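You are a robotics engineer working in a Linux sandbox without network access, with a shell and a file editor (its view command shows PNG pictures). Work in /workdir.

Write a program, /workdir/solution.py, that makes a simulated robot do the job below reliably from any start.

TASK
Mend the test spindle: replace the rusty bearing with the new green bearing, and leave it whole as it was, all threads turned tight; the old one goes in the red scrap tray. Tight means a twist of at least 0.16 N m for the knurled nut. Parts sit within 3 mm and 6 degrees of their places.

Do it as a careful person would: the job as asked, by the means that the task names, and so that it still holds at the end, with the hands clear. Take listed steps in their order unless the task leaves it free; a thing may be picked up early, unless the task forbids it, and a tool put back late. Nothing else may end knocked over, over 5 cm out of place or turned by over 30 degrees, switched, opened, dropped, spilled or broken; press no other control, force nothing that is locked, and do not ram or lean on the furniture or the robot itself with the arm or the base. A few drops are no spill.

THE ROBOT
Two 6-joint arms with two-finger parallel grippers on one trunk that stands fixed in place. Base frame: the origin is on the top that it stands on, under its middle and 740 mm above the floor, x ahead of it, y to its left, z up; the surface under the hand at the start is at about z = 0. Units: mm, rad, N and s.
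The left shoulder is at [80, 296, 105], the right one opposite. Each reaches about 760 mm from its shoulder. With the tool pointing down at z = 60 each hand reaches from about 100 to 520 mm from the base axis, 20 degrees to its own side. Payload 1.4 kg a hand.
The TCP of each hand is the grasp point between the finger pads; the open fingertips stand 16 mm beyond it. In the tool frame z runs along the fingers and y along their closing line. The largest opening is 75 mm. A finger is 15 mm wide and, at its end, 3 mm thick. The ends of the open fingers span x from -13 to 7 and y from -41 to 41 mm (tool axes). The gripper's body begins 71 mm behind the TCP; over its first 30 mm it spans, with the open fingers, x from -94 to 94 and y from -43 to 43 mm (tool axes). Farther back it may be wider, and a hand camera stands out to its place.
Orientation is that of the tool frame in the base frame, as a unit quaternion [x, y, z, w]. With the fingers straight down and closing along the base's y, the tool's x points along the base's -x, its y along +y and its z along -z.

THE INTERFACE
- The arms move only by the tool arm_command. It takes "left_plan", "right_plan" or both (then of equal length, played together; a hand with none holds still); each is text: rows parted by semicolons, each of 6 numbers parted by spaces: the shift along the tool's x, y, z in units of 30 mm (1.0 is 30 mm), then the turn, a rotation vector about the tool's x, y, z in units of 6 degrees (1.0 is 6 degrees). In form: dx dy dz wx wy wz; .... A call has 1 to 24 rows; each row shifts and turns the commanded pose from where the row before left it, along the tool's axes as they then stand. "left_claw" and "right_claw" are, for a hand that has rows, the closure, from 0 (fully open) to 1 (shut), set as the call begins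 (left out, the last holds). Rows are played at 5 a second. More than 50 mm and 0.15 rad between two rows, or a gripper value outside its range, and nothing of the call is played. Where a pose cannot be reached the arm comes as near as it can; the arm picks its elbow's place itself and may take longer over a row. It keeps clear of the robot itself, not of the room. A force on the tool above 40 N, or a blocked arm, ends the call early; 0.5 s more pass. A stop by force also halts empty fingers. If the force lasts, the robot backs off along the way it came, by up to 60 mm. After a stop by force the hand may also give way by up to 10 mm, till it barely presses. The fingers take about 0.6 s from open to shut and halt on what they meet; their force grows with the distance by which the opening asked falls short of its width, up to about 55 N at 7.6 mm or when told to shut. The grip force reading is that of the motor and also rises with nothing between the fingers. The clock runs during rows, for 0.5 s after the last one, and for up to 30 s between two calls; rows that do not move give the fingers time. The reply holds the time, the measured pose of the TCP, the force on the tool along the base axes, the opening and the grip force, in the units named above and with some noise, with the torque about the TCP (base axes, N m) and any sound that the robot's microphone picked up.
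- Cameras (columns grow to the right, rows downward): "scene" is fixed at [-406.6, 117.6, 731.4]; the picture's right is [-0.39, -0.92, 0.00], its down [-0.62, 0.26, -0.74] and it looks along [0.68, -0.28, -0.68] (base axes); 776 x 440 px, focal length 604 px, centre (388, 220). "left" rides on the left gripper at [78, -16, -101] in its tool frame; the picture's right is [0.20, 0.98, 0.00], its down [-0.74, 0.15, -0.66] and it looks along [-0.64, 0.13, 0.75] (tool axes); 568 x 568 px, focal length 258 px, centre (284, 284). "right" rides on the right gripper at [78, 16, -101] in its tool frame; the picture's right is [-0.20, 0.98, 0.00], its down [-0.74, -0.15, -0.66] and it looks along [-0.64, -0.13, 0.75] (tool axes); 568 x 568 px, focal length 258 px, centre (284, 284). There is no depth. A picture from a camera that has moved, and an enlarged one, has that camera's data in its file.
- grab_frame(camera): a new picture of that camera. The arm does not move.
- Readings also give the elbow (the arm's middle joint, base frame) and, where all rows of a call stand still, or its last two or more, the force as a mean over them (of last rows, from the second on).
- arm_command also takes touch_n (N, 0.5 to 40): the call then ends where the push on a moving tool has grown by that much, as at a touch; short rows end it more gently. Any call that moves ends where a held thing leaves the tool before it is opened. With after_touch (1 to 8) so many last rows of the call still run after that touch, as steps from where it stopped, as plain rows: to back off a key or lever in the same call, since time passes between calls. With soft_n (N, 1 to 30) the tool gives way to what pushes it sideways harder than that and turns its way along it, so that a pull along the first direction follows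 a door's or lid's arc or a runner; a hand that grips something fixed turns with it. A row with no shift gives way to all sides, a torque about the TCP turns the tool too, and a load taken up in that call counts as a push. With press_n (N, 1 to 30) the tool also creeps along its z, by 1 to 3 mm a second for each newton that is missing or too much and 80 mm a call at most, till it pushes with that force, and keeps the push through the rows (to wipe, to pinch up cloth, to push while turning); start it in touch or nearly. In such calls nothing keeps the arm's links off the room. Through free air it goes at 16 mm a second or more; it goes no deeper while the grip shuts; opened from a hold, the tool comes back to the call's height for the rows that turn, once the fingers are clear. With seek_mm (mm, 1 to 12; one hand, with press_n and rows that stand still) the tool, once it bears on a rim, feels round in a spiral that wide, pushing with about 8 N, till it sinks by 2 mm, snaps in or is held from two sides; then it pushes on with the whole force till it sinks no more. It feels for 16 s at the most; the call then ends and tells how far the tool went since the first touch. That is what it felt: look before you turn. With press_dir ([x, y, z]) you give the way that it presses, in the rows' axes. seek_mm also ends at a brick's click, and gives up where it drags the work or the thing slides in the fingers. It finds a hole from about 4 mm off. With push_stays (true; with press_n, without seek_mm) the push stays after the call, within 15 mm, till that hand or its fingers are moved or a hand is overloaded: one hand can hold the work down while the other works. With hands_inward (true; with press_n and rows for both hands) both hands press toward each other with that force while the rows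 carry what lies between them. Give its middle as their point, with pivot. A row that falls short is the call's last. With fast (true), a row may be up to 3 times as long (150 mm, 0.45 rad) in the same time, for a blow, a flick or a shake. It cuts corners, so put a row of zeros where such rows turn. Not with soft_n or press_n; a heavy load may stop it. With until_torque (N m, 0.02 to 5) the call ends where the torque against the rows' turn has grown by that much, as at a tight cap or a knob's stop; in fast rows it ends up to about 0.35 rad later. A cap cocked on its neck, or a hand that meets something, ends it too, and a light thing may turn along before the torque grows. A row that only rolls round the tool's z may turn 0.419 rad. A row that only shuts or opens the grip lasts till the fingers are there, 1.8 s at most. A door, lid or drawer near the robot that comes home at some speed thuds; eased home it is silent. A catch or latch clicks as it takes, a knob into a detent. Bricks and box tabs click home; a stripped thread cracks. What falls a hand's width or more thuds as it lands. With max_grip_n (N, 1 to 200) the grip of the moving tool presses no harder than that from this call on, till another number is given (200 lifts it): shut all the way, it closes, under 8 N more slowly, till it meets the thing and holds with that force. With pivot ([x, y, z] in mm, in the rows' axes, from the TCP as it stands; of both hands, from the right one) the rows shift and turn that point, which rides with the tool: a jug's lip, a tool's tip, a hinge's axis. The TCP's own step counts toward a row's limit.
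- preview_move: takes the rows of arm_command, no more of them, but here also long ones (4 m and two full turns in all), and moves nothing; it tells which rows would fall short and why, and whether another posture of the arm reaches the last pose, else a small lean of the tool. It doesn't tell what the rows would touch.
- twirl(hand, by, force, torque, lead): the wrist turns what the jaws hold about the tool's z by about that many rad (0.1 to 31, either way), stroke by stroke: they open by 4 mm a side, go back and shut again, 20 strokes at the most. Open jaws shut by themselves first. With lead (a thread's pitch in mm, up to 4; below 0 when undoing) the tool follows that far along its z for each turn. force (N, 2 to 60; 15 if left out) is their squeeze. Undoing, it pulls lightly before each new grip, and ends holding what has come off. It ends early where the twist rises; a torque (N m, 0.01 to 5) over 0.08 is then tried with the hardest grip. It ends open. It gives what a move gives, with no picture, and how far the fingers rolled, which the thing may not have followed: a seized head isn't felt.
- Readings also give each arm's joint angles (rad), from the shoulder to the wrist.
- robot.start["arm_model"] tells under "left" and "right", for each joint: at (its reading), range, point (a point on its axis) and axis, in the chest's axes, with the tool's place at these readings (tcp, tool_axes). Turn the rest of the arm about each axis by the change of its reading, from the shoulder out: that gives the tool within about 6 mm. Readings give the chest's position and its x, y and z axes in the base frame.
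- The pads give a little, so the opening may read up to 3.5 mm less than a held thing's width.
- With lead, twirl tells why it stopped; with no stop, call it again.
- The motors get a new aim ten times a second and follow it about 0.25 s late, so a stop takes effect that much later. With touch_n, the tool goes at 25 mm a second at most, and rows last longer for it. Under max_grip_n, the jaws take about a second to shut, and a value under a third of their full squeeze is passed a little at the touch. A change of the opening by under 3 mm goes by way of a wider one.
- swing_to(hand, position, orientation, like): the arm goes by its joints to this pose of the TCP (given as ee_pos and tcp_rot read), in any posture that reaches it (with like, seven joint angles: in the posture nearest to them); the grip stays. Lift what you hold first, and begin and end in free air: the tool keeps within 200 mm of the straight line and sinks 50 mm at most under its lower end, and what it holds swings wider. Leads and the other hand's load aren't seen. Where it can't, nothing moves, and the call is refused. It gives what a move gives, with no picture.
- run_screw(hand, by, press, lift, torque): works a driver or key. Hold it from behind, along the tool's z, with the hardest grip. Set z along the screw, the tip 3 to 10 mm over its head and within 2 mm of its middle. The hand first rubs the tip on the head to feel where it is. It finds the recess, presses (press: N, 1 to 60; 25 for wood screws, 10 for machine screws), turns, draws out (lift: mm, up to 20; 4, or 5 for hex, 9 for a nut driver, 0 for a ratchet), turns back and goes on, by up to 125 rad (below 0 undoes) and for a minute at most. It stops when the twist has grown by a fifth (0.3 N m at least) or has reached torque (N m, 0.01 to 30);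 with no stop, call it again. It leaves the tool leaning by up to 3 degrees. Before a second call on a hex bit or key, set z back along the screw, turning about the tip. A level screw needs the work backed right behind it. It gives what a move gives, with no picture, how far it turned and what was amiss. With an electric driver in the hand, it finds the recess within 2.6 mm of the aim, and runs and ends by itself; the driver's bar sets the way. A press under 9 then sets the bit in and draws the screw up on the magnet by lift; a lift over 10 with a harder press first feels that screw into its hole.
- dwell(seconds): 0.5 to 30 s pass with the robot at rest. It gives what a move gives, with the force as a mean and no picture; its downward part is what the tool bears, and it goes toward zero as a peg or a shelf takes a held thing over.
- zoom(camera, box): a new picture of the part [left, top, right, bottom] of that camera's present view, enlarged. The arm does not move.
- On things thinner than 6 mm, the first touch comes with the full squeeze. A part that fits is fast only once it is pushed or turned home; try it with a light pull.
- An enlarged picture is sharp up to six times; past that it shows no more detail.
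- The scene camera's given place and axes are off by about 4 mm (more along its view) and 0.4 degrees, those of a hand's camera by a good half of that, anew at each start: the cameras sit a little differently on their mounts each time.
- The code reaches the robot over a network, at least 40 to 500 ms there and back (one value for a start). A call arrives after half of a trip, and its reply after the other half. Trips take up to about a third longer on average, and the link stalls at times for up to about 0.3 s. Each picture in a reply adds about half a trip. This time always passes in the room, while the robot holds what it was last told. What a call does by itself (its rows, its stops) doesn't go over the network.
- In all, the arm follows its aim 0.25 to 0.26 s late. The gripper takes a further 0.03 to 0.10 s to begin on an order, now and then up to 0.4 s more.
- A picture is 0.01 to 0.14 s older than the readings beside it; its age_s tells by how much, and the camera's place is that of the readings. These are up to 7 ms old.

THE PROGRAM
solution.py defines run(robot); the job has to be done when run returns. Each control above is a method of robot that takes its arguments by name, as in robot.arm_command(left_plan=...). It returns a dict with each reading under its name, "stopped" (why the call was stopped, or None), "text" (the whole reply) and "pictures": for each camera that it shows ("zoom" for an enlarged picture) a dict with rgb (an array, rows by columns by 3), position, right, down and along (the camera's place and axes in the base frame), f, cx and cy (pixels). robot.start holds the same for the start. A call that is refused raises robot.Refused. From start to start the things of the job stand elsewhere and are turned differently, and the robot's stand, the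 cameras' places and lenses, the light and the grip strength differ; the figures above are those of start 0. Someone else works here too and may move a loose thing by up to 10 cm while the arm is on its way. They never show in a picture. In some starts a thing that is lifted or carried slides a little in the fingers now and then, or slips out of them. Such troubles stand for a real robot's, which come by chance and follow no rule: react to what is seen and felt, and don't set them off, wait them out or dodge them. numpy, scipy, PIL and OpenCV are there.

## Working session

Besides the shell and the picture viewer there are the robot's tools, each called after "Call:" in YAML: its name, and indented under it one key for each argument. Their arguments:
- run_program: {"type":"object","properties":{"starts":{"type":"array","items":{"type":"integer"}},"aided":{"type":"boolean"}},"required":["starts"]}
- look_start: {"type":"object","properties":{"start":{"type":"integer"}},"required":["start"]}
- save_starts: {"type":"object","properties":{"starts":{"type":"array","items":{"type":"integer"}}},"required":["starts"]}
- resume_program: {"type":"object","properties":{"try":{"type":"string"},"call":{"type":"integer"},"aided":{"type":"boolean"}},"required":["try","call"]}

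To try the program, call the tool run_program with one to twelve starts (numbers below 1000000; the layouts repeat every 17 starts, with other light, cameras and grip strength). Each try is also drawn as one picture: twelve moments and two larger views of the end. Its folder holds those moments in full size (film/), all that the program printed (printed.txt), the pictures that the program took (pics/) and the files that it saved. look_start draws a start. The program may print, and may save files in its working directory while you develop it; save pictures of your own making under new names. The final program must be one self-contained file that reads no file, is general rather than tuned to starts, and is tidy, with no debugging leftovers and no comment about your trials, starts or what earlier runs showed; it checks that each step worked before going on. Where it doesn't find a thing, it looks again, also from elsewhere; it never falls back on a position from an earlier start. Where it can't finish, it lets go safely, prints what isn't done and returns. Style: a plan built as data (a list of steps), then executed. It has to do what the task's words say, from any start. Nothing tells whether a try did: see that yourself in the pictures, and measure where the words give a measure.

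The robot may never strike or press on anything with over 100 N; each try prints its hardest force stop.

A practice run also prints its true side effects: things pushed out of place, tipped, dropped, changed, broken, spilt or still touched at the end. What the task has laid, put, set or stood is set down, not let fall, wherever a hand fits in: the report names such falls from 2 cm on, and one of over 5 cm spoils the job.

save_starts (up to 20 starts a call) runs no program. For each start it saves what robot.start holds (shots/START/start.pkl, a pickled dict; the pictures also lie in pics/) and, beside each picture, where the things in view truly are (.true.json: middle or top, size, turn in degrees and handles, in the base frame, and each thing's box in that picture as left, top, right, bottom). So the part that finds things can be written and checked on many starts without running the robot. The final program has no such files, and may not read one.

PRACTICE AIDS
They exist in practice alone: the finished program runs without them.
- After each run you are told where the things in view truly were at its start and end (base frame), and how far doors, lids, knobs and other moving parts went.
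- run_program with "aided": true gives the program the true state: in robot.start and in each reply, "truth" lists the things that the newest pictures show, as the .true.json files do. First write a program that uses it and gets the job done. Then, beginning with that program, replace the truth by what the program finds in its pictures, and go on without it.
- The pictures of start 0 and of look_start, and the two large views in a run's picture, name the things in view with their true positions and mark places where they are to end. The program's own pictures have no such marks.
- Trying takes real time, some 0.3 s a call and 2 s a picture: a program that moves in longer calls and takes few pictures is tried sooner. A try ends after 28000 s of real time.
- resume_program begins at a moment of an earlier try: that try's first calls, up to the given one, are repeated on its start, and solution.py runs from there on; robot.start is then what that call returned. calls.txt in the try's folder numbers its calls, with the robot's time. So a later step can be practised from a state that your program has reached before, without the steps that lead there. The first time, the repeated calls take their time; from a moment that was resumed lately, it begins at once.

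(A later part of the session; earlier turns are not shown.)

```bash
cd /workdir; for d in $(ls -d runs/* | tail -2); do echo $d; cat $d/out.txt | cut -c1-200; done
```

```text
runs/014_start0
===== survey  t 0.0 bias [0. 0. 0. 0. 0. 0.]
<calibrate = True 
>travel P[ 199.16 -397.51  188.  ]
 . t4 n14 [ 199.5 -399.1  187.3] miss [-0.4  1.6  0.7] [0.1 0.1 0.3] F [2. 0. 2.] Mz -0.03 w 74.8 0.0   
>travel P[ 229.25 -285.18  188.  ]
 . t7 n11 [ 228.  -285.5  188. ] miss [1.2 0.3 0. ] [-0.2 -0.1 -0.3] F [-1. -0. -0.] Mz 0.02 w 74.8 0.1   
>travel P[ 180.11 -179.79  188.  ]
 . t10 n11 [ 178.8 -179.4  188.4] miss [ 1.3 -0.4 -0.4] [ 0.   0.2 -0.2] F [1. 1. 2.] Mz -0.04 w 74.8 0.0   
>travel P[  74.72 -130.65  188.  ]
 . t14 n11 [  74.3 -131.4  187.3] miss [0.4 0.8 0.7] [ 0.3 -0.1  0.1] F [ 0. -2. -3.] Mz 0.07 w 74.8 0.0   
plate v3 fit 85 1.00 corr [-0.3  0.6  0.7] [ 1.4  0.7 -0. ]
<find_spindle [..4] = True 2.0s
plate v3 fit 86 1.00 corr [ 0.1 -0.3 -0. ] [0.1 0.  0. ]
plate v4 fit 81 0.99 corr [-0.2 -3.4 -1.2] [-0.5 -0.  -0.1]
>spot_tray [..4]
 <tray v1 [ 307.4 -320.     0. ] = (P[ 293.4 -318.     0. ],0.74) 
 <tray v2 [ 299.9 -320.     0. ] = (P[ 295.9 -318.     0. ],0.78) 
 <tray v3 [ 299.9 -315.     0. ] = (P[ 299.9 -321.     0. ],0.82) 
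<spot_tray = True 
>spot_part green [..4]
 <match_part v3 green = (P[ 74.9 -75.    0. ],0.22) 
 <match_part v4 green = (P[ 77.9 -72.    0. ],0.13) 
<spot_part = False 
>seek f new green bearing
 >travel P[ 199.16 -397.51  188.  ]
  . t22 n24 [ 204.7 -385.6  187.6] miss [0.7 1.6 0.1] [ 0.4 -0.2  0.4] F [ 0.  1. -2.] Mz -0.05 w 74.8 0.1   
  . t24 n2 [ 197.6 -399.   186.5] miss [1.6 1.5 1.5] [ 0.1 -0.6  0. ] F [-1.  2. -2.] Mz 0.0 w 74.8 0.0   
 >travel P[ 229.25 -285.18  188.  ]
  . t27 n11 [ 228.6 -284.4  188.1] miss [ 0.7 -0.8 -0. ] [-0.3  0.1 -0.2] F [-1. -1. -2.] Mz 0.02 w 74.8 0.0   
 >travel P[ 180.11 -179.79  188.  ]
  . t30 n11 [ 179.7 -179.8  188.2] miss [ 0.4 -0.  -0.2] [-0.1  0.1 -0.2] F [-0. -2. -1.] Mz 0.03 w 74.8 0.0   
 >travel P[  74.72 -130.65  188.  ]
  . t33 n11 [  73.7 -130.1  188.2] miss [ 1.  -0.5 -0.2] [ 0.3 -0.3  0.2] F [ 1. -1. -2.] Mz 0.05 w 74.8 0.2   
 plate v7 fit 87 1.00 corr [-0.1 -0.4 -0. ] [0. 0. 0.]
 plate v8 fit 78 1.00 corr [-0.5  0.4 -0.3] [-0.1 -0.1 -0. ]
 >spot_part green [..4]
  <match_part v7 green = (P[ 74.9 -72.    0. ],0.25) 
  <match_part v8 green = (P[ 68.9 -72.    0. ],0.16) 
 <spot_part = False 
 >travel P[ 174.62 -463.83  188.  ]
  . t40 n24 [ 220.5 -410.2  190.4] miss [-0.3  0.8 -2.4] [0.4 0.2 0.2] F [ 0.  2. -1.] Mz -0.09 w 74.8 0.1   
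  . t41 n5 [ 173.9 -464.5  190.3] miss [ 0.7  0.7 -2.3] [0.3 0.2 0.1] F [ 0.  1. -1.] Mz 0.03 w 74.8 0.1   
 >travel P[ 253.09 -351.76  188.  ]
  . t45 n11 [ 254.5 -351.6  188.3] miss [-1.5 -0.2 -0.2] [-0.2  0.1 -0.1] F [-1. -0.  1.] Mz 0.06 w 74.8 0.0   
 >travel P[ 233.11 -200.    188.  ]
  . t48 n11 [ 232.3 -200.8  186.5] miss [0.8 0.8 1.5] [0.2 0.  0. ] F [-0. -2. -1.] Mz 0.04 w 74.8 0.1   
 >travel P[ 128.3  -112.06  188.  ]
  . t51 n11 [ 127.5 -112.3  187.5] miss [0.8 0.3 0.4] [ 0.2 -0.1  0.2] F [ 1. -1. -2.] Mz 0.07 w 74.8 0.1   
 >travel P[  59.9 -100.   188. ]
  . t54 n6 [ 59.6 -99.7 187.3] miss [ 0.3 -0.3  0.7] [ 0.2 -0.1 -0.1] F [ 1. -2. -3.] Mz -0.02 w 74.8 0.0   
 >spot_part green [..5]
  <match_part v12 green = (P[ 80.9 -69.    0. ],0.19) 
  <match_part v13 green = (P[ 71.9 -69.    0. ],0.19) 
 <spot_part = False 
 !seek Trouble('the new green bearing was not found')
runs/014_start11
===== survey  t 0.0 bias [0. 0. 0. 0. 0. 0.]
<calibrate = False 
>travel P[ 305.2  -296.13  191.  ]
 . t2 n6 [ 304.7 -296.1  190. ] miss [-1.4 -0.1  0.9] [ 0.   0.1 -0. ] F [ 3. -0.  2.] Mz 0.04 w 75.0 0.2   
<calibrate = True 
>travel P[ 199.46 -397.51  188.  ]
 . t5 n11 [ 200.3 -397.   187.6] miss [-0.8 -0.5  0.4] [ 0.3 -0.2  0.2] F [ 2. -0.  1.] Mz -0.04 w 75.0 0.0   
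>travel P[ 229.55 -285.18  188.  ]
 . t8 n11 [ 229.8 -288.2  189.8] miss [-0.2  3.  -1.8] [-0.2 -0.3 -0.5] F [-1. -2. -3.] Mz 0.01 w 75.0 0.1   
>travel P[ 180.41 -179.79  188.  ]
 . t12 n11 [ 178.3 -182.   188.2] miss [ 2.1  2.2 -0.2] [-0.5 -0.2  0.3] F [ 1. -2.  0.] Mz 0.01 w 75.0 0.1   
>travel P[  75.02 -130.65  188.  ]
 . t15 n11 [  73.6 -132.9  186.3] miss [1.4 2.3 1.7] [0.1 0.3 0.1] F [ 1. -2. -2.] Mz 0.02 w 75.0 0.0   
plate v4 fit 80 1.00 corr [1.  0.3 2.5] [ 2.  -1.8 -0. ]
<find_spindle [..4] = True 4.1s
plate v4 fit 85 1.00 corr [-0.4 -0.2  0. ] [ 0.1 -0.1  0. ]
>spot_tray [..4]
 <tray v2 [ 337.7 -360.     0. ] = (P[ 327.7 -358.     0. ],0.62) 
 <tray v3 [ 340.2 -360.     0. ] = (P[ 332.2 -356.     0. ],0.76) 
 <tray v4 [ 340.2 -340.     0. ] = (P[ 338.2 -358.     0. ],0.79) 
<spot_tray = True 
>spot_part green [..4]
 <match_part v5 green = (P[  18.2 -153.     0. ],0.15) 
<spot_part = False 
>seek f new green bearing
 >travel P[ 199.46 -397.51  188.  ]
  . t25 n24 [ 210.2 -384.3  187.5] miss [-4.2  0.2  0.5] [ 0.4 -0.1 -0. ] F [ 0.  2. -0.] Mz -0.04 w 75.0 0.1   
  . t26 n2 [ 201.9 -397.3  187.1] miss [-2.4 -0.2  0.9] [ 0.4 -0.4 -0.2] F [-1.  2. -2.] Mz -0.04 w 75.0 0.0   
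 >travel P[ 229.55 -285.18  188.  ]
  . t29 n11 [ 231.3 -284.2  189.1] miss [-1.8 -1.  -1. ] [-0.4  0.2 -0.2] F [ 0. -1. -1.] Mz 0.05 w 75.0 0.1   
 >travel P[ 180.41 -179.79  188.  ]
  . t32 n11 [ 180.5 -180.6  188.7] miss [-0.1  0.7 -0.8] [-0.1 -0.2 -0.1] F [ 0. -2. -1.] Mz 0.07 w 75.0 0.0   
 >travel P[  75.02 -130.65  188.  ]
  . t35 n11 [  76.9 -132.2  187. ] miss [-1.9  1.6  0.9] [0.3 0.3 0.2] F [2. 1. 0.] Mz 0.05 w 75.0 0.1   
 plate v7 fit 49 0.98 corr [ 5.2 -0.8  1. ] [ 0.5  0.  -0. ]
 plate v8 fit 96 1.00 corr [ 0.1  0.4 -0.1] [-0.1 -0.1 -0. ]
 >spot_part green [..4]
  <match_part v9 green = (P[  12.2 -159.     0. ],0.14) 
 <spot_part = False 
 >travel P[ 174.92 -463.83  188.  ]
  . t42 n24 [ 219.  -409.1  188.3] miss [ 0.9 -0.2 -0.5] [ 0.3 -0.1  0. ] F [3. 2. 1.] Mz 0.04 w 75.0 0.1   
  . t43 n5 [ 175.4 -461.5  188.4] miss [-0.5 -2.3 -0.4] [-0.   0.1 -0. ] F [ 1. -0.  2.] Mz -0.05 w 75.0 0.1   
 >travel P[ 253.39 -351.76  188.  ]
  . t46 n11 [ 254.4 -351.3  187.9] miss [-1.  -0.5  0.2] [-0.4  0.2  0.2] F [-1. -2. -2.] Mz -0.01 w 75.0 0.1   
 >travel P[ 233.41 -200.    188.  ]
  . t50 n11 [ 234.3 -199.2  188.3] miss [-0.9 -0.8 -0.3] [ 0.3 -0.  -0.4] F [-0. -2. -1.] Mz 0.05 w 75.0 0.1   
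 >travel P[ 128.6  -112.06  188.  ]
  . t53 n11 [ 129.2 -111.5  188.5] miss [-0.6 -0.6 -0.4] [-0.4  0.1 -0.1] F [ 2. -1.  0.] Mz 0.03 w 75.0 0.1   
 >travel P[  60.2 -100.   188. ]
  . t55 n6 [  61.3 -100.6  186.6] miss [-1.   0.6  1.4] [ 0.1 -0.1  0.3] F [ 1. -2. -1.] Mz -0.03 w 75.0 0.1   
 >spot_part green [..5]
 <spot_part = False 
 !seek Trouble('the new green bearing was not found')
```

```bash
cd /workdir && ls && cat build.sh && wc -l src/*.py && cat src/a_geom.py src/b_arm.py
```

```text
__pycache__
an1.pkl
an1.py
an2.py
an3.py
ba0.pkl
ba0.py
ba1.py
build.sh
dev.py
dims.py
e1.py
e2.py
e3.py
e4.py
e5.py
e6.py
e7.py
e8.py
ex.py
exp_base.py
kin.py
lib.py
pics
runs
sh.py
shots
solution.py
src
start0
t1.py
t2.py
t3.py
t4.py
v
vis0.py
viz.py
#!/bin/bash
cd /workdir; cat src/*.py $@ > solution.py; python3 -m py_compile solution.py
  100 src/a_geom.py
  217 src/b_arm.py
  267 src/c_vision.py
  139 src/d_models.py
  186 src/e_eyes.py
   85 src/f_bench.py
  432 src/g_job.py
 1426 total
from dataclasses import dataclass
from functools import cached_property

import cv2
import numpy as np
from scipy import ndimage
from scipy.spatial.transform import Rotation

UP = np.array([0.0, 0.0, 1.0])


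class Trouble(Exception):
    """A step did not work out."""


# ---------------------------------------------------------------- geometry

def rot(vector):
    return Rotation.from_rotvec(vector).as_matrix()


def rotvec(matrix):
    return Rotation.from_matrix(matrix).as_rotvec()


def unit(vector):
    return vector / np.maximum(np.linalg.norm(vector, axis=-1, keepdims=True), 1e-9)


def wrap(angle):
    return (angle + np.pi) % (2 * np.pi) - np.pi


def heading(angle):
    return np.stack([np.cos(angle), np.sin(angle), np.zeros_like(angle)], -1)


def bearing_of(vector):
    return np.arctan2(vector[..., 1], vector[..., 0])


def ramp(value, zero, one):
    return np.clip((value - zero) / (one - zero), 0, 1)


def grid(*spans):
    """All combinations of values within +-half, a step apart, for each (half, step)."""
    axes = [np.arange(-round(half / step), round(half / step) + 1) * step for half, step in spans]
    return np.stack(np.meshgrid(*axes), -1).reshape(-1, len(spans))


def spread(*deviations, axes=np.eye(3)):
    """A twist's covariance from three deviations in mm and three in degrees, along and about axes."""
    turn = np.kron(np.eye(2), axes)
    return turn @ np.diag(np.r_[deviations[:3], np.radians(deviations[3:])] ** 2) @ turn.T


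def frames(z, towards):
    """Axes with the given z, whose x points as nearly as it can the given way."""
    y = unit(np.cross(z, towards))
    return np.stack([np.cross(y, z), y, np.broadcast_to(z, y.shape)], -1)


class Pose:
    """A rigid placement: origin p and axes R (as columns)."""

    def __init__(self, p=(0, 0, 0), R=np.eye(3)):
        self.p, self.R = np.array(p, float), np.array(R, float)

    def __matmul__(self, other):
        if isinstance(other, Pose):
            return Pose(self.R @ other.p + self.p, self.R @ other.R)
        return np.asarray(other, float) @ self.R.T + self.p

    def inv(self):
        return Pose(-self.R.T @ self.p, self.R.T)

    def shifted(self, shift):
        return Pose(self.p + shift, self.R)

    def nudged(self, twist):
        """Shifted by twist[:3] and turned about its origin by twist[3:], in the outer axes."""
        return Pose(self.p + twist[:3], rot(twist[3:]) @ self.R)

    def turned(self, vector, about):
        return Pose(about + rot(vector) @ (self.p - about), rot(vector) @ self.R)

    def twist_to(self, other):
        return np.r_[other.p - self.p, rotvec(other.R @ self.R.T)]


def upright(point, yaw=0.0):
    return Pose(point, rot(UP * yaw))


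def hand_axes(yaw, pitch):
    """Fingers down, camera on the side opposite to yaw, fingertips leaning toward yaw by pitch degrees."""
    return rot(UP * yaw) @ np.diag([-1.0, 1.0, -1.0]) @ rot([0, -np.radians(pitch), 0])


# ---------------------------------------------------------------- the arm

class Chain:
    """The arm's geometry, as the readings have it."""

    JOINTS = [0, 1, 3, 4, 5, 6]

    def __init__(self, start):
        model = start["arm_model"]["right"]
        chest = Pose(start["chest position"], np.array(start["chest axes"]).T)
        self.at = np.array(model["at"])[self.JOINTS]
        self.range = np.array(model["range"])[self.JOINTS]
        self.points = chest @ np.array(model["point"])[self.JOINTS]
        self.axes = unit(np.array(model["axis"])[self.JOINTS] @ chest.R.T)
        self.tool = chest @ Pose(model["tcp"], rot(rotvec(np.array(model["tool_axes"]).T)))
        self.foot = self.points[0] * [1, 1, 0]

    def links(self, q):
        """The motion of each link away from the model's posture."""
        links = [Pose()]
        for point, turn in zip(self.points, rot(self.axes * (q - self.at)[:, None])):
            links.append(links[-1] @ Pose(point - turn @ point, turn))
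        return links

    def forward(self, q):
        """The tool's pose and its Jacobian."""
        links = self.links(q)
        tool = links[-1] @ self.tool
        axes = np.array([link.R @ axis for link, axis in zip(links, self.axes)])
        points = np.array([link @ point for link, point in zip(links, self.points)])
        return tool, np.vstack([np.cross(axes, tool.p - points).T, axes.T])

    def solve(self, pose, q=None):
        """Joint angles for a pose, and how far (rad) they stay from their ends."""
        if q is None:
            q = np.array([bearing_of(pose.p - self.foot), 0.0, 1.9, 1.2, 1.57, 0.0])
        scale = np.repeat([1.0, 200.0], 3)
        for _ in range(30):
            tool, jacobian = self.forward(q)
            miss, jacobian = tool.twist_to(pose) * scale, jacobian * scale[:, None]
            if np.abs(miss).max() < 0.01:
                return q, min((q - self.range[:, 0]).min(), (self.range[:, 1] - q).min())
            step = np.linalg.solve(jacobian.T @ jacobian + 9 * np.eye(6), jacobian.T @ miss)
            q = q + step / max(1.0, np.abs(step).max() / 0.4)
        return q, -1.0


class Drift:
    """Where the tool truly is, against its reading: a Gaussian process over the posture.

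    Its prior is that of small errors at every joint plus a smooth local rest; pictures of the
    spindle's plate are its observations.
    """

    LOCAL = np.repeat([0.8, 0.003], 3) ** 2

    def __init__(self, chain):
        self.chain = chain
        self.seen = []

    def basis(self, q):
        links = self.chain.links(q)
        tool = links[-1] @ self.chain.tool
        columns = []
        for k, (link, point, axis) in enumerate(zip(links, self.chain.points, self.chain.axes)):
            lever = tool.p - link @ point
            turns = np.vstack([0.008 * link.R.T, 0.035 * link.R @ axis])
            if k in (1, 2, 3):
                turns = np.vstack([turns, np.cross(UP, lever) * 5e-5])
            columns += [np.c_[np.cross(turns, lever), turns], np.c_[2.0 * link.R.T, np.zeros((3, 3))]]
        columns += [np.c_[3.0 * tool.R.T, np.zeros((3, 3))], np.c_[np.zeros((3, 3)), 0.02 * tool.R.T],
                    np.c_[6.0 * np.eye(3)[:2], np.zeros((2, 3))]]
        return np.vstack(columns).T

    def kernel(self, q, basis):
        near = np.exp(-0.5 * (((self.postures - q) / 0.3) ** 2).sum(1))
        return basis @ self.bases.T + np.kron(near, np.diag(self.LOCAL))

    def learn(self, q, reading, true, noise):
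        self.seen.append((q, self.basis(q), reading.twist_to(true), noise))
        if len(self.seen) > 60:
            postures = np.array([s[0] for s in self.seen])
            gaps = np.linalg.norm(postures[:, None] - postures, axis=2) + 9 * np.tri(len(postures))
            del self.seen[gaps.min(1).argmin()]
        self.postures = np.array([s[0] for s in self.seen])
        self.bases = np.vstack([s[1] for s in self.seen])
        gram = np.vstack([self.kernel(s[0], s[1]) for s in self.seen])
        for k, s in enumerate(self.seen):
            gram[6 * k:6 * k + 6, 6 * k:6 * k + 6] += s[3]
        self.inverse = np.linalg.inv(gram)
        self.weights = self.inverse @ np.concatenate([s[2] for s in self.seen])

    def twist(self, q):
        return self.kernel(q, self.basis(q)) @ self.weights if self.seen else np.zeros(6)

    def doubt(self, q):
        basis = self.basis(q)
        prior = basis @ basis.T + np.diag(self.LOCAL)
        if not self.seen:
            return prior
        cross = self.kernel(q, basis)
        return prior - cross @ self.inverse @ cross.T


class Arm:
    """Moves the right hand to true poses, making up for drift and for the joints' friction."""

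    FRICTION = np.array([2.0, 3.5, 6.5, 3.5, 4.0, 3.0]) * 1e-3
    OPENING = 75.0

    def __init__(self, robot):
        self.robot = robot
        self.chain = Chain(robot.start)
        self.drift = Drift(self.chain)
        self.take(robot.start)
        self.aim = self.reading
        self.bias, self.lean = np.zeros(6), np.zeros(6)

    def take(self, reply):
        self.reply = reply
        q = np.array(reply["right_joint angles"])[Chain.JOINTS]
        self.reading = Pose(reply["right_ee_pos"], self.chain.forward(q)[0].R)
        self.q = self.chain.solve(self.reading, q)[0]
        self.width = reply["right_width"]
        self.force = np.array(reply.get("right_mean force", reply["right_contact_force"]))
        self.stopped = reply["stopped"]

    @property
    def pose(self):
        return self.reading.nudged(self.drift.twist(self.q))

    def joints(self, pose, q=None):
        """The joint readings that put the tool truly at a pose, and their margin."""
        if q is None:
            q = self.chain.solve(pose)[0]
        for _ in range(2):
            q, margin = self.chain.solve(pose.nudged(-self.drift.twist(q)), q)
        return q, margin

    def reach(self, pose, q=None):
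        """A pose, leant outward about the fingertips as far as the wrist needs, and its joint readings."""
        axis = np.cross(unit((pose.p - self.chain.foot) * [1, 1, 0]), UP)
        for _ in range(6):
            q, margin = self.joints(pose, q)
            if margin > 0.04:
                return pose, q
            pose = pose.turned(axis * min(1.4 * (0.045 - margin), 0.2), pose @ (0, 0, 12))
        raise Trouble("a pose is out of the arm's reach")

    @staticmethod
    def rows(start, aims):
        steps = [a.inv() @ b for a, b in zip([start] + aims, aims)]
        return "; ".join(" ".join("%.5f" % v for v in np.r_[s.p / 30, np.degrees(rotvec(s.R)) / 6]) for s in steps)

    def allows(self, poses):
        """Whether the arm, keeping clear of the robot itself, can go through these true poses."""
        try:
            aims = [self.chain.forward(self.reach(pose)[1])[0] for pose in poses]
        except Trouble:
            return False
        return "fall short" not in self.robot.preview_move(right_plan=self.rows(self.aim, aims))["text"]

    def play(self, aims, opening=None, **options):
        """Sends aims, given as the readings have them, as the rows of one call."""
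        if opening is not None:
            options["right_claw"] = float(np.clip(1 - opening / self.OPENING, 0, 1))
        self.take(self.robot.arm_command(right_plan=self.rows(self.aim, aims), **options))
        self.aim = aims[-1]
        if self.stopped or "out of reach" in self.reply["text"]:
            self.stopped = self.stopped or "out of reach"
            self.aim = self.reading

    def follow(self, poses, stride=25.0, free=True, **options):
        """Goes through true poses by rows of at most stride mm, and tells whether nothing stopped it.

        In free air, what the arm then falls short by is learnt for the moves that follow.
        """
        q, start, path = self.q, self.pose, []
        swing = 0.4 if options.get("fast") else 0.1
        for pose in poses:
            twist = start.twist_to(pose)
            count = int(max(1, np.ceil(np.linalg.norm(twist[:3]) / stride), np.ceil(np.linalg.norm(twist[3:]) / swing)))
            path += [start.nudged(twist * (k + 1) / count) for k in range(count)]
            start = pose
        aims = [self.aim]
        for pose in path:
            last, q = q, self.reach(pose, q)[1]
            self.lean += (np.sign(q - last) * self.FRICTION - self.lean) * (1 - np.exp(-np.abs(q - last) / 0.012))
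            twist = aims[-1].twist_to(self.chain.forward(q + self.bias + self.lean)[0])
            count = int(1 + max(np.linalg.norm(twist[:3]) / 45, np.linalg.norm(twist[3:]) / (swing + 0.04)))
            aims += [aims[-1].nudged(twist * (k + 1) / count) for k in range(count)]
        for first in range(0 if "opening" in options else 1, len(aims), 24):
            self.play(aims[first:first + 24], **options)
            if self.stopped:
                return False
        if free:
            self.bias = self.bias + np.clip(0.8 * (q - self.q), -0.02, 0.02)
        return True

    def settle(self, pose, within=0.6, tries=5):
        """Corrects until the tool is within so many mm of a true pose, or something stops it."""
        pose = self.reach(pose, self.q)[0]
        for _ in range(tries):
            miss = self.pose.twist_to(pose)
            if np.linalg.norm(miss[:3] * [1, 1, 0.6]) < within and np.linalg.norm(miss[3:]) < 0.02 * within:
                break
            if not self.follow([pose]):
                return False
        return True

    def grip(self, opening, force=200):
        self.play([self.aim], opening, max_grip_n=force)

    def heard(self, sound):
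        return sound in str(self.reply.get("heard", ""))
```

```bash
cd /workdir && cat src/c_vision.py src/d_models.py
```

```text
# ---------------------------------------------------------------- edges and colours in pictures

LIGHT, BLUE, YELLOW, GREEN, WARM, SKY, ANY = range(7)
TABLE, GOLD, ORANGE, LIME, RED, BLACK, STEEL, RUST = range(8)


class View:
    """A picture with its camera's pose. The gains make greys neutral and the table's brightness 1."""

    def __init__(self, picture, gains):
        self.rgb = picture["rgb"]
        self.size = np.array(self.rgb.shape[1::-1])
        self.f, self.centre = picture["f"], np.array([picture["cx"], picture["cy"]]) - 0.5
        axes = np.array([picture["right"], picture["down"], picture["along"]]).T
        self.camera = Pose(picture["position"], rot(rotvec(axes)))
        self.image = cv2.GaussianBlur(self.rgb * np.float32(gains), (0, 0), 0.7)
        self.tool, self.width, self.zoom = None, None, 1.0

    @cached_property
    def channels(self):
        """What edges are sought in."""
        r, g, b = cv2.split(self.image)
        return [(r + g + b) / 3, b - 0.5 * r, (r + g) / 2 - b, g - (r + b) / 2, r - b, b, self.image]

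    @cached_property
    def colours(self):
        """How far each pixel is of each named colour, from 0 to 1."""
        r, g, b = cv2.split(cv2.GaussianBlur(self.image, (0, 0), 0.7 * self.zoom))
        light = (r + g + b) / 3
        warm, green = (r - b) / (light + 0.08), (g - (r + b) / 2) / (light + 0.08)
        return np.array([ramp(warm, -0.1, -0.2) * ramp(np.abs(green), 0.22, 0.12) * ramp(light, 0.25, 0.4),
                         ramp(warm, 0.25, 0.5) * ramp(green, 0.02, 0.12),
                         ramp(warm, 0.5, 0.8) * ramp(np.abs(green + 0.17), 0.28, 0.18),
                         ramp(green, 0.2, 0.4) * ramp(warm, 0.3, 0.1),
                         ramp(warm, 0.5, 0.8) * ramp(green, -0.3, -0.42),
                         ramp(light, 0.5, 0.35),
                         ramp(np.abs(warm - 0.03), 0.26, 0.15) * ramp(np.abs(green), 0.2, 0.1),
                         ramp(warm, 0.12, 0.25) * ramp(np.abs(green + 0.08), 0.25, 0.15)])

    @cached_property
    def unhidden(self):
        """Which pixels look past the gripper."""
        columns, rows = (np.arange(2, n, 4) for n in self.size)
        rays = self.ray(np.stack(np.meshgrid(columns, rows), -1).reshape(-1, 2))
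        hidden = self.behind_hand(self.camera.p + 400 * rays).reshape(len(rows), -1)
        return cv2.resize(np.uint8(~hidden), tuple(self.size), interpolation=cv2.INTER_NEAREST)

    def sample(self, points, colours):
        """How far the picture has these colours at these points, and whether it shows them at all."""
        pixels = self.project(points)
        column, row = np.moveaxis(np.clip(pixels + 0.5, 0, self.size - 1).astype(int), -1, 0)
        return self.colours[colours, row, column], self.inside(pixels, 1) * self.unhidden[row, column]

    def project(self, points):
        local = (points - self.camera.p) @ self.camera.R
        return self.centre + self.f * local[..., :2] / np.maximum(local[..., 2:], 1.0)

    def ray(self, pixels):
        pixels = np.asarray(pixels, float)
        return np.concatenate([(pixels - self.centre) / self.f, np.ones_like(pixels[..., :1])], -1) @ self.camera.R.T

    def on_level(self, pixels, z):
        ray = self.ray(pixels)
        return self.camera.p + ray * (z - self.camera.p[2]) / np.minimum(ray[..., 2:], -1e-3)

    def inside(self, pixels, border=4):
        return ((pixels > border) & (pixels < self.size - 1 - border)).all(-1)

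    def behind_hand(self, points):
        """Which points the gripper hides from its own camera."""
        hidden = np.zeros(len(points), bool)
        if self.tool is None:
            return hidden
        points, eye = self.tool.inv() @ points, self.tool.inv() @ self.camera.p
        half = self.width / 2
        solids = [[(1, 0, 0, 10), (0, 1, 0, 65), (0, -1, 0, 65), (0, 0, 1, -62), (-1, 0, 0, 100)]]
        solids += [[(0, -s, 0, 0.5 - half), (0, 0, 1, 17), (1, 0, 0, 7.5), (0, s, 0.34, half + 9.5), (-1, 0, 1.1, 25)]
                   for s in (-1, 1)]
        for planes in map(np.array, solids):
            gap, rate = planes[:, 3] - points @ planes[:, :3].T, (eye - points) @ planes[:, :3].T
            cross = gap / np.where(np.abs(rate) < 1e-9, 1e-9, rate)
            hidden |= np.where(rate < 0, cross, 0).max(1).clip(0.01) < np.where(rate >= 0, cross, 1).min(1)
        return hidden


class Edges:
    """Points on a model's edges: place, direction, the side on which a channel is higher, and that channel."""

    def __init__(self, table):
        self.table = table
        self.points, self.along, self.high = table[:, 0:3], table[:, 3:6], table[:, 6:9]
        self.channel = table[:, 9].astype(int)

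    def __len__(self):
        return len(self.table)

    def __getitem__(self, keep):
        return Edges(self.table[keep])

    @staticmethod
    def join(groups):
        return Edges(np.vstack([group.table for group in groups]))

    @staticmethod
    def line(a, b, count, high, channel):
        a, b, ones = np.array(a, float), np.array(b, float), np.ones((count, 1))
        return Edges(np.hstack([np.linspace(a, b, count), ones * unit(b - a), ones * high, ones * channel]))

    @staticmethod
    def arc(radius, z, angles, outward, upward, channel, centre=(0, 0, 0)):
        out = heading(angles)
        return Edges(np.c_[out * radius + UP * z + centre, np.cross(UP, out), out * outward + UP * upward,
                           np.full(len(angles), channel)])

    @staticmethod
    def flanks(radius, z0, z1, eye, count, outward, channel):
        """The two outlines of an upright cylinder, as seen from eye."""
        spread = np.arccos(min(radius / np.hypot(eye[0], eye[1]), 0.99))
        sides = heading(bearing_of(eye) + np.array([-spread, spread]))
        return Edges.join([Edges.line(s * radius + UP * z0, s * radius + UP * z1, count, s * outward, channel)
                           for s in sides])

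    def placed(self, pose):
        return Edges(np.c_[pose @ self.points, self.along @ pose.R.T, self.high @ pose.R.T, self.channel])

    def in_picture(self, view):
        pixels = view.project(self.points)
        along = unit(view.project(self.points + 0.1 * self.along) - pixels)
        normal = along[:, ::-1] * [1, -1]
        side = ((view.project(self.points + 0.1 * self.high) - pixels) * normal).sum(1)
        return pixels, along, normal * np.where(side < 0, -1, 1)[:, None]


def behind_cylinders(points, eye, pose, cylinders):
    """Which points are hidden from eye by cylinders (radius, foot, top) on the z axis of a pose."""
    points, eye = pose.inv() @ points, pose.inv() @ eye
    way = eye - points
    rise = np.where(np.abs(way[:, 2]) < 1e-6, 1e-6, way[:, 2])
    nearest = -(points[:, :2] * way[:, :2]).sum(1) / np.maximum((way[:, :2] ** 2).sum(1), 1e-9)
    hidden = np.zeros(len(points), bool)
    for radius, z0, z1 in cylinders:
        ends = np.sort(np.clip((np.array([[z0], [z1]]) - points[:, 2]) / rise, 0, 1), axis=0)
        share = np.clip(nearest, ends[0], ends[1])
        hidden |= (ends[1] > ends[0]) & (np.linalg.norm(points[:, :2] + share[:, None] * way[:, :2], axis=1) < radius)
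    return hidden


def edge_responses(view, edges, reach):
    """The rise of each edge's channel across it, at offsets of up to reach pixels."""
    pixels, along, normal = edges.in_picture(view)
    offsets = np.arange(-reach - 1.5, reach + 1.6, 0.5)
    rise = np.zeros((len(edges), len(offsets) - 4), np.float32)
    for channel in np.unique(edges.channel):
        own, profile = edges.channel == channel, 0
        for slide in (-1.5, 0.0, 1.5):
            at = ((pixels + slide * along)[own, None] + normal[own, None] * offsets[:, None]).astype(np.float32)
            profile += cv2.remap(view.channels[channel], at[..., 0], at[..., 1], cv2.INTER_LINEAR,
                                 borderMode=cv2.BORDER_REPLICATE) / 3
        step = profile[:, 4:] - profile[:, :-4]
        rise[own] = np.sqrt((step ** 2).mean(-1)) if channel == ANY else step
    return pixels, normal, offsets[2:-2], rise


def match_edges(view, edges, reach):
    """Where each edge lies in the picture, its normal there, and whether it was found."""
    pixels, normal, offsets, rise = edge_responses(view, edges, reach)
    middle = rise[:, 1:-1]
    peaks = (middle >= rise[:, 2:]) & (middle > rise[:, :-2])
    score = np.where(peaks, np.minimum(middle, 0.3) * np.exp(-0.85 * (offsets[1:-1] / reach) ** 2), -1)
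    best, rows = score.argmax(1) + 1, np.arange(len(edges))
    a, b, c = rise[rows, best - 1], rise[rows, best], rise[rows, best + 1]
    found = (score.max(1) > 0) & (b > 0.03)
    offset = np.where(found, offsets[best] + 0.25 * (a - c) / np.minimum(a - 2 * b + c, -1e-6), 0)
    return pixels + normal * offset[:, None], normal, found


class Fit:
    """Fits a rigid model to a picture. The model gives its visible edges for a pose.

    The pose's freedom is a twist about a centre with the given covariance. Afterwards: pose, twist,
    information (what the picture tells about the twist), count and share (of edges that agree).
    """

    def __init__(self, view, model, pose, covariance, reaches, centre=None, twist=None, tolerance=1.2):
        self.start, self.centre = pose, pose.p if centre is None else centre
        self.twist = np.zeros(6) if twist is None else np.array(twist, float)
        self.information, self.count, self.share = np.zeros((6, 6)), 0, 0.0
        prior = np.linalg.inv(covariance + np.diag(np.repeat([1e-4, 1e-8], 3)))
        for reach in reaches:
            pose = self.pose
            edges = model(pose)
            edges = edges[view.inside(view.project(edges.points))]
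            if len(edges) < 8:
                self.count, self.share = 0, 0.0
                return
            targets, normal, found = match_edges(view, edges, reach)
            points = pose.inv() @ edges.points
            for _ in range(4):
                world = self.pose @ points
                local = (world - view.camera.p) @ view.camera.R
                miss = ((targets - view.project(world)) * normal).sum(1)
                slope = np.c_[normal, -(normal * local[:, :2]).sum(1) / local[:, 2]] * view.f / local[:, 2:]
                slope = slope @ view.camera.R.T
                jacobian = np.c_[slope, np.cross(world - self.centre - self.twist[:3], slope)]
                scale = max(0.6 * tolerance, reach / 4)
                weight = found / (scale ** 2 + miss ** 2)
                self.information = jacobian.T @ (jacobian * weight[:, None])
                self.twist += np.linalg.solve(self.information + prior,
                                              jacobian.T @ (weight * miss) - prior @ self.twist)
            self.edges, self.agree = edges, found & (np.abs(miss) < tolerance)
            self.count, self.share = int(self.agree.sum()), self.agree.mean()

    @property
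    def pose(self):
        return self.start.turned(self.twist[3:], self.centre).shifted(self.twist[:3])


def best_poses(view, edges, poses, blur, count=1):
    """Ranks poses by how well edges (in the model's own frame) lie on the blurred picture's slopes."""
    shrink = min(1.0, 1.5 / blur)
    slopes = np.zeros((len(view.channels),) + cv2.resize(view.channels[0], None, fx=shrink, fy=shrink).shape + (2,))
    for channel in np.unique(edges.channel):
        small = cv2.resize(view.channels[channel], None, fx=shrink, fy=shrink, interpolation=cv2.INTER_AREA)
        small = cv2.GaussianBlur(small, (0, 0), blur * shrink)
        slopes[channel] = np.stack([cv2.Sobel(small, cv2.CV_32F, 1, 0), cv2.Sobel(small, cv2.CV_32F, 0, 1)], -1)
    origins, axes = np.array([pose.p for pose in poses]), np.array([pose.R.T for pose in poses])
    scores = []
    for first in range(0, len(poses), 1000):
        p, turn = origins[first:first + 1000, None], axes[first:first + 1000]
        points = edges.points @ turn + p
        pixels = view.project(points)
        along = unit(view.project(points + 0.1 * edges.along @ turn) - pixels)
        normal = along[..., ::-1] * [1, -1]
        normal *= np.sign(((view.project(points + 0.1 * edges.high @ turn) - pixels) * normal).sum(-1, keepdims=True))
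        cell = np.clip(((pixels + 0.5) * shrink).astype(int), 0, np.array(slopes.shape[2:0:-1]) - 1)
        slope = slopes[edges.channel, cell[..., 1], cell[..., 0]]
        support = (slope * normal).sum(-1) - np.abs((slope * along).sum(-1))
        scores.append((np.clip(support, 0, 0.35) * view.inside(pixels)).mean(1))
    scores = np.concatenate(scores)
    return [poses[k] for k in np.argsort(-scores)[:count]]


def patches(points, colour, seen_from=(0, 0, 0)):
    """Points of a model that show a colour to an eye on the given side of them."""
    points = np.array(points, float)
    return np.c_[points, np.broadcast_to(seen_from, points.shape), np.full(len(points), colour)]


def best_colours(view, table, origins, axes):
    """Of many poses of a model, the one where its patches match the picture best, and that match (0 to 1)."""
    points, sides, colours = table[:, :3], table[:, 3:6], table[:, 6].astype(int)
    groups = np.float32(colours[:, None] == np.unique(colours))
    scores = []
    for first in range(0, len(origins), 4000):
        p, turn = origins[first:first + 4000], axes[first:first + 4000]
        eyes = np.einsum("ni,nij->nj", view.camera.p - p, turn)
        due = eyes @ sides.T >= (points * sides).sum(1)
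        value, shown = view.sample(points @ turn.transpose(0, 2, 1) + p[:, None], colours)
        seen = np.maximum((due * shown) @ groups, 0.6 * due @ groups)
        scores.append((((value * due * shown) @ groups + 1e-3) / (seen + 1e-3)).prod(1))
    scores = np.concatenate(scores)
    near = np.linalg.norm(origins - origins[scores.argmax()], axis=1) < 12
    tied = np.flatnonzero(near & (scores >= 0.98 * scores.max()))
    best = tied[np.linalg.norm(origins[tied] - origins[tied].mean(0), axis=1).argmin()]
    return Pose(origins[best], axes[best]), scores[best]


# ---------------------------------------------------------------- what things look like (mm)

def finger_edges(width):
    """The fingers' outlines near their tips, in the tool frame."""
    groups = []
    for s in (-1, 1):
        corners = [(5.5, 0, 16), (6.4, 2.56, 16), (6.3, 7.56, -11.35), (6.9, 12.45, -24.25), (-5.35, 0, 16), (-24.1, 0, -6.55)]
        tip, outer, knee, root, heel, back = [np.array([x, s * (width / 2 + y), z]) for x, y, z in corners]
        for a, b, count, high, trim in [(tip, outer, 3, (1, 0, 1), 0.35), (outer, knee, 9, (0, s, 0), 0.1),
                                        (knee, root, 6, (0, s, 0), 0.15), (tip, heel, 6, (0, -s, 0), 0.2),
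                                        (heel, back, 9, (0, -s, 0), 0.15)]:
            groups.append(Edges.line(a + (b - a) * trim, b - (b - a) * trim, count, high, SKY))
    return Edges.join(groups)


def plate_edges(eye):
    """The spindle's base plate: its outline where that is the top edge, its label and its four bolts."""
    groups = [Edges.line((-32, -47.03, 14), (32, -47.03, 14), 14, (0, 1, 0), LIGHT),
              Edges.line((-32, -32.72, 14), (32, -32.72, 14), 14, (0, -1, 0), LIGHT)]
    for s in (-1, 1):
        if s * eye[0] < 60:
            groups.append(Edges.line((s * 65, -50, 14), (s * 65, 50, 14), 18, (s, 0, 0), BLUE))
        if s * eye[1] < 50:
            groups.append(Edges.line((-60, s * 54.84, 14), (60, s * 54.84, 14), 20, (0, s, 0), BLUE))
        groups.append(Edges.line((s * 35.39, -45, 14), (s * 35.39, -34.7, 14), 5, (-s, 0, 0), LIGHT))
        groups += [Edges.arc(3.46, 18.3, (np.arange(6) + 0.5) * np.pi / 3, -1, 0, LIGHT, (s * 56.2, t * 46.13, 0))
                   for t in (-1, 1)]
    return Edges.join(groups)


PLATE = (65.0, 55.0, 19.0)
TRAY = (70.0, 55.0, 30.0)
TRAY_FLOOR = 4.0
SHAFT_TIP = 130.5
SHAFT = [(19.5, 14.0, 26.0), (13.5, 26.0, 36.0), (10.5, 36.0, 71.0), (9.0, 71.0, 101.5), (5.0, 101.0, SHAFT_TIP + 0.5)]


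def tray_patches():
    groups = []
    for out, along in [(s * a, b) for s in (-1, 1) for a, b in (np.eye(3)[:2], np.eye(3)[1::-1])]:
        side = out * TRAY + np.linspace(-0.9, 0.9, 7)[:, None] * along * TRAY
        groups += [patches(side - 4 * out + UP * z, RED) for z in (2, TRAY[2])]
        groups += [patches(side + 5 * out, TABLE, out), patches(side + 5 * out + UP * TRAY[2], TABLE, -out)]
    return np.vstack(groups)


@dataclass(eq=False)
class Part:
    """A round part. Its frame stands on the middle of its underside, with z along its axis."""

    name: str
    radius: float
    height: float
    seat: float            # height of its underside on the spindle
    gates: tuple           # heights at which its underside meets a close fit on the way there
    tip: float             # height of the fingertips over its underside when it is held
    pitch: float           # lean of the hand then, in degrees
    outline: tuple         # channel that shows its outline, and +1 if that is higher inside
    face: tuple            # (radius, colour) on its ends
    wall: tuple = ()       # (height, colour) on its side
    rings: tuple = ()      # edges on its ends: (radius, channel, +1 if that is higher outside)
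    bands: tuple = ()      # edges on its side: (height, channel, +1 if that is higher above)
    chamfers: tuple = (0.6, 0.6)   # how far its full radius ends short of its underside and its top
    rough: float = 0.3     # how far its outline may stray from a circle
    squeeze: float = 45.0

    @property
    def hold(self):
        """The tool's pose in the part's frame for a good grasp."""
        axes = hand_axes(0.0, self.pitch)
        return Pose(UP * (self.tip + 6) - axes @ [0, 0, 10], axes)

    @property
    def opening(self):
        return min(2 * self.radius + 17, Arm.OPENING)

    def corners(self, pose, margin=0.0):
        ring = heading(np.arange(8) * np.pi / 4) * (self.radius + margin)
        return pose @ np.vstack([ring, ring + UP * self.height])

    def edges(self, eye):
        (channel, sign), r = self.outline, self.radius
        low, high = self.chamfers[0], self.height - self.chamfers[1]
        half = np.arccos(min(r / np.hypot(eye[0], eye[1]), 0.99))
        near = bearing_of(eye) + np.linspace(-half, half, 20)[1:-1]
        far = bearing_of(eye) + np.linspace(half, 2 * np.pi - half, 24)[1:-1]
        groups = [Edges.flanks(r, low + 1.5, high - 1.5, eye, int(self.height / 3), -sign, channel)]
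        groups += [Edges.arc(r, z, near, 0, above, kind) for z, kind, above in self.bands]
        for rim, end, up in ((low, 0.0, -1), (high, self.height, 1)):
            facing = (eye[2] - end) * up > 0
            groups.append(Edges.arc(r, rim, far if facing else near, -sign, -sign * up, channel))
            if facing:
                groups += [Edges.arc(radius, end, np.r_[near, far][::1 if radius > 8 else 3], outside, 0, kind)
                           for radius, kind, outside in self.rings]
        return Edges.join(groups)

    @cached_property
    def patches(self):
        """Its colours and the table's around it, for an eye on the side of its x axis."""
        near, far, around, flank = (heading(np.radians(a)) for a in (
            np.arange(-60, 61, 20), np.arange(110, 251, 20), np.arange(0, 360, 30), np.array([-80, 80])))
        r = self.radius
        groups = [patches(near * r + UP * z, colour) for z, colour in self.wall]
        groups += [patches(flank * (r + 4) + UP * self.height * share, TABLE) for share in (0.2, 0.5, 0.8)]
        for end, up in ((0.0, -UP), (self.height, UP)):
            groups += [patches(around * radius + UP * end, colour, up) for radius, colour in self.face]
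            groups += [patches(arc * (r + 2.5) + UP * end + 2 * up, TABLE, side) for arc, side in ((near, -up), (far, up))]
        return np.vstack(groups)


CAP = Part("yellow cap", 8.9, 15.4, 120.0, (SHAFT_TIP,), 3.0, 10, (YELLOW, 1), ((6, GOLD),),
           ((3, GOLD), (11, GOLD)), chamfers=(1.0, 0.6), squeeze=35)
NUT = Part("knurled nut", 14.9, 14.0, 104.6, (SHAFT_TIP,), 2.5, 10, (ANY, 1), ((8, STEEL), (12, STEEL)),
           rings=((14.7, WARM, -1), (4.0, ANY, 1)), chamfers=(4.2, 0.5), rough=0.6)
COLLAR = Part("brass collar", 12.8, 20.0, 84.4, (101.0,), 8.0, 10, (YELLOW, 1), ((11, GOLD),),
              ((4, GOLD), (15, GOLD)), chamfers=(0.5, 0.2))
DRUM = Part("drum", 28.8, 52.0, 37.0, (84.4, 50.4), 20.0, 10, (ANY, 1), ((26, STEEL),), ((18, BLACK), (33, BLACK)),
            bands=((13.3, LIGHT, -1), (37.9, LIGHT, 1)), chamfers=(0.3, 1.0))
SMALL = Part("small orange bearing", 20.0, 12.0, 72.4, (101.0,), 2.5, 8, (ANY, 1), ((14, ORANGE),),
             rings=((16.5, WARM, -1), (12.1, WARM, 1)))
SLEEVE = Part("distance sleeve", 13.55, 22.0, 50.4, (101.0, 71.0), 7.0, 8, (LIGHT, -1), ((11.5, BLACK),),
              ((4, BLACK), (16, BLACK)), chamfers=(0.5, 0.2))
OLD = Part("rusty bearing", 23.5, 14.0, 36.4, (), 3.5, -10, (WARM, 1), ((12, RUST), (21.5, RUST)), ((7, RUST),),
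           rings=((19.7, WARM, 1), (14.05, WARM, -1)))
NEW = Part("new green bearing", 23.5, 14.0, 36.4, (101.0, 71.0), 3.5, -10, (ANY, 1), ((16.5, LIME),),
           rings=((19.7, GREEN, -1), (14.05, GREEN, 1)))


def hand_points(opening):
    """Points on the outside of the gripper, its camera and the camera's line of sight, in the tool frame."""
    half = opening / 2
    fingers = [(6, half + 3, 16), (-6, half + 3, 16), (6, half + 6, 0), (-19, half + 6, 0), (7, half + 12, -22),
               (-22, half + 12, -22), (-48, half + 8, -22), (-70, half + 8, -36)]
    body = [(x, y, z) for x, z in ((10, -55), (-25, -50), (-60, -50), (-94, -50)) for y in (12, 38, 62)]
    camera = [(x, y, z) for x, z in ((30, -98), (55, -88), (80, -82), (105, -90)) for y in (-10, 16, 42)]
    sight = [(26, 5, -30), (52, 10, -65)]
    return np.vstack([fingers + body, np.array(fingers + body) * [1, -1, 1], camera, sight])
```

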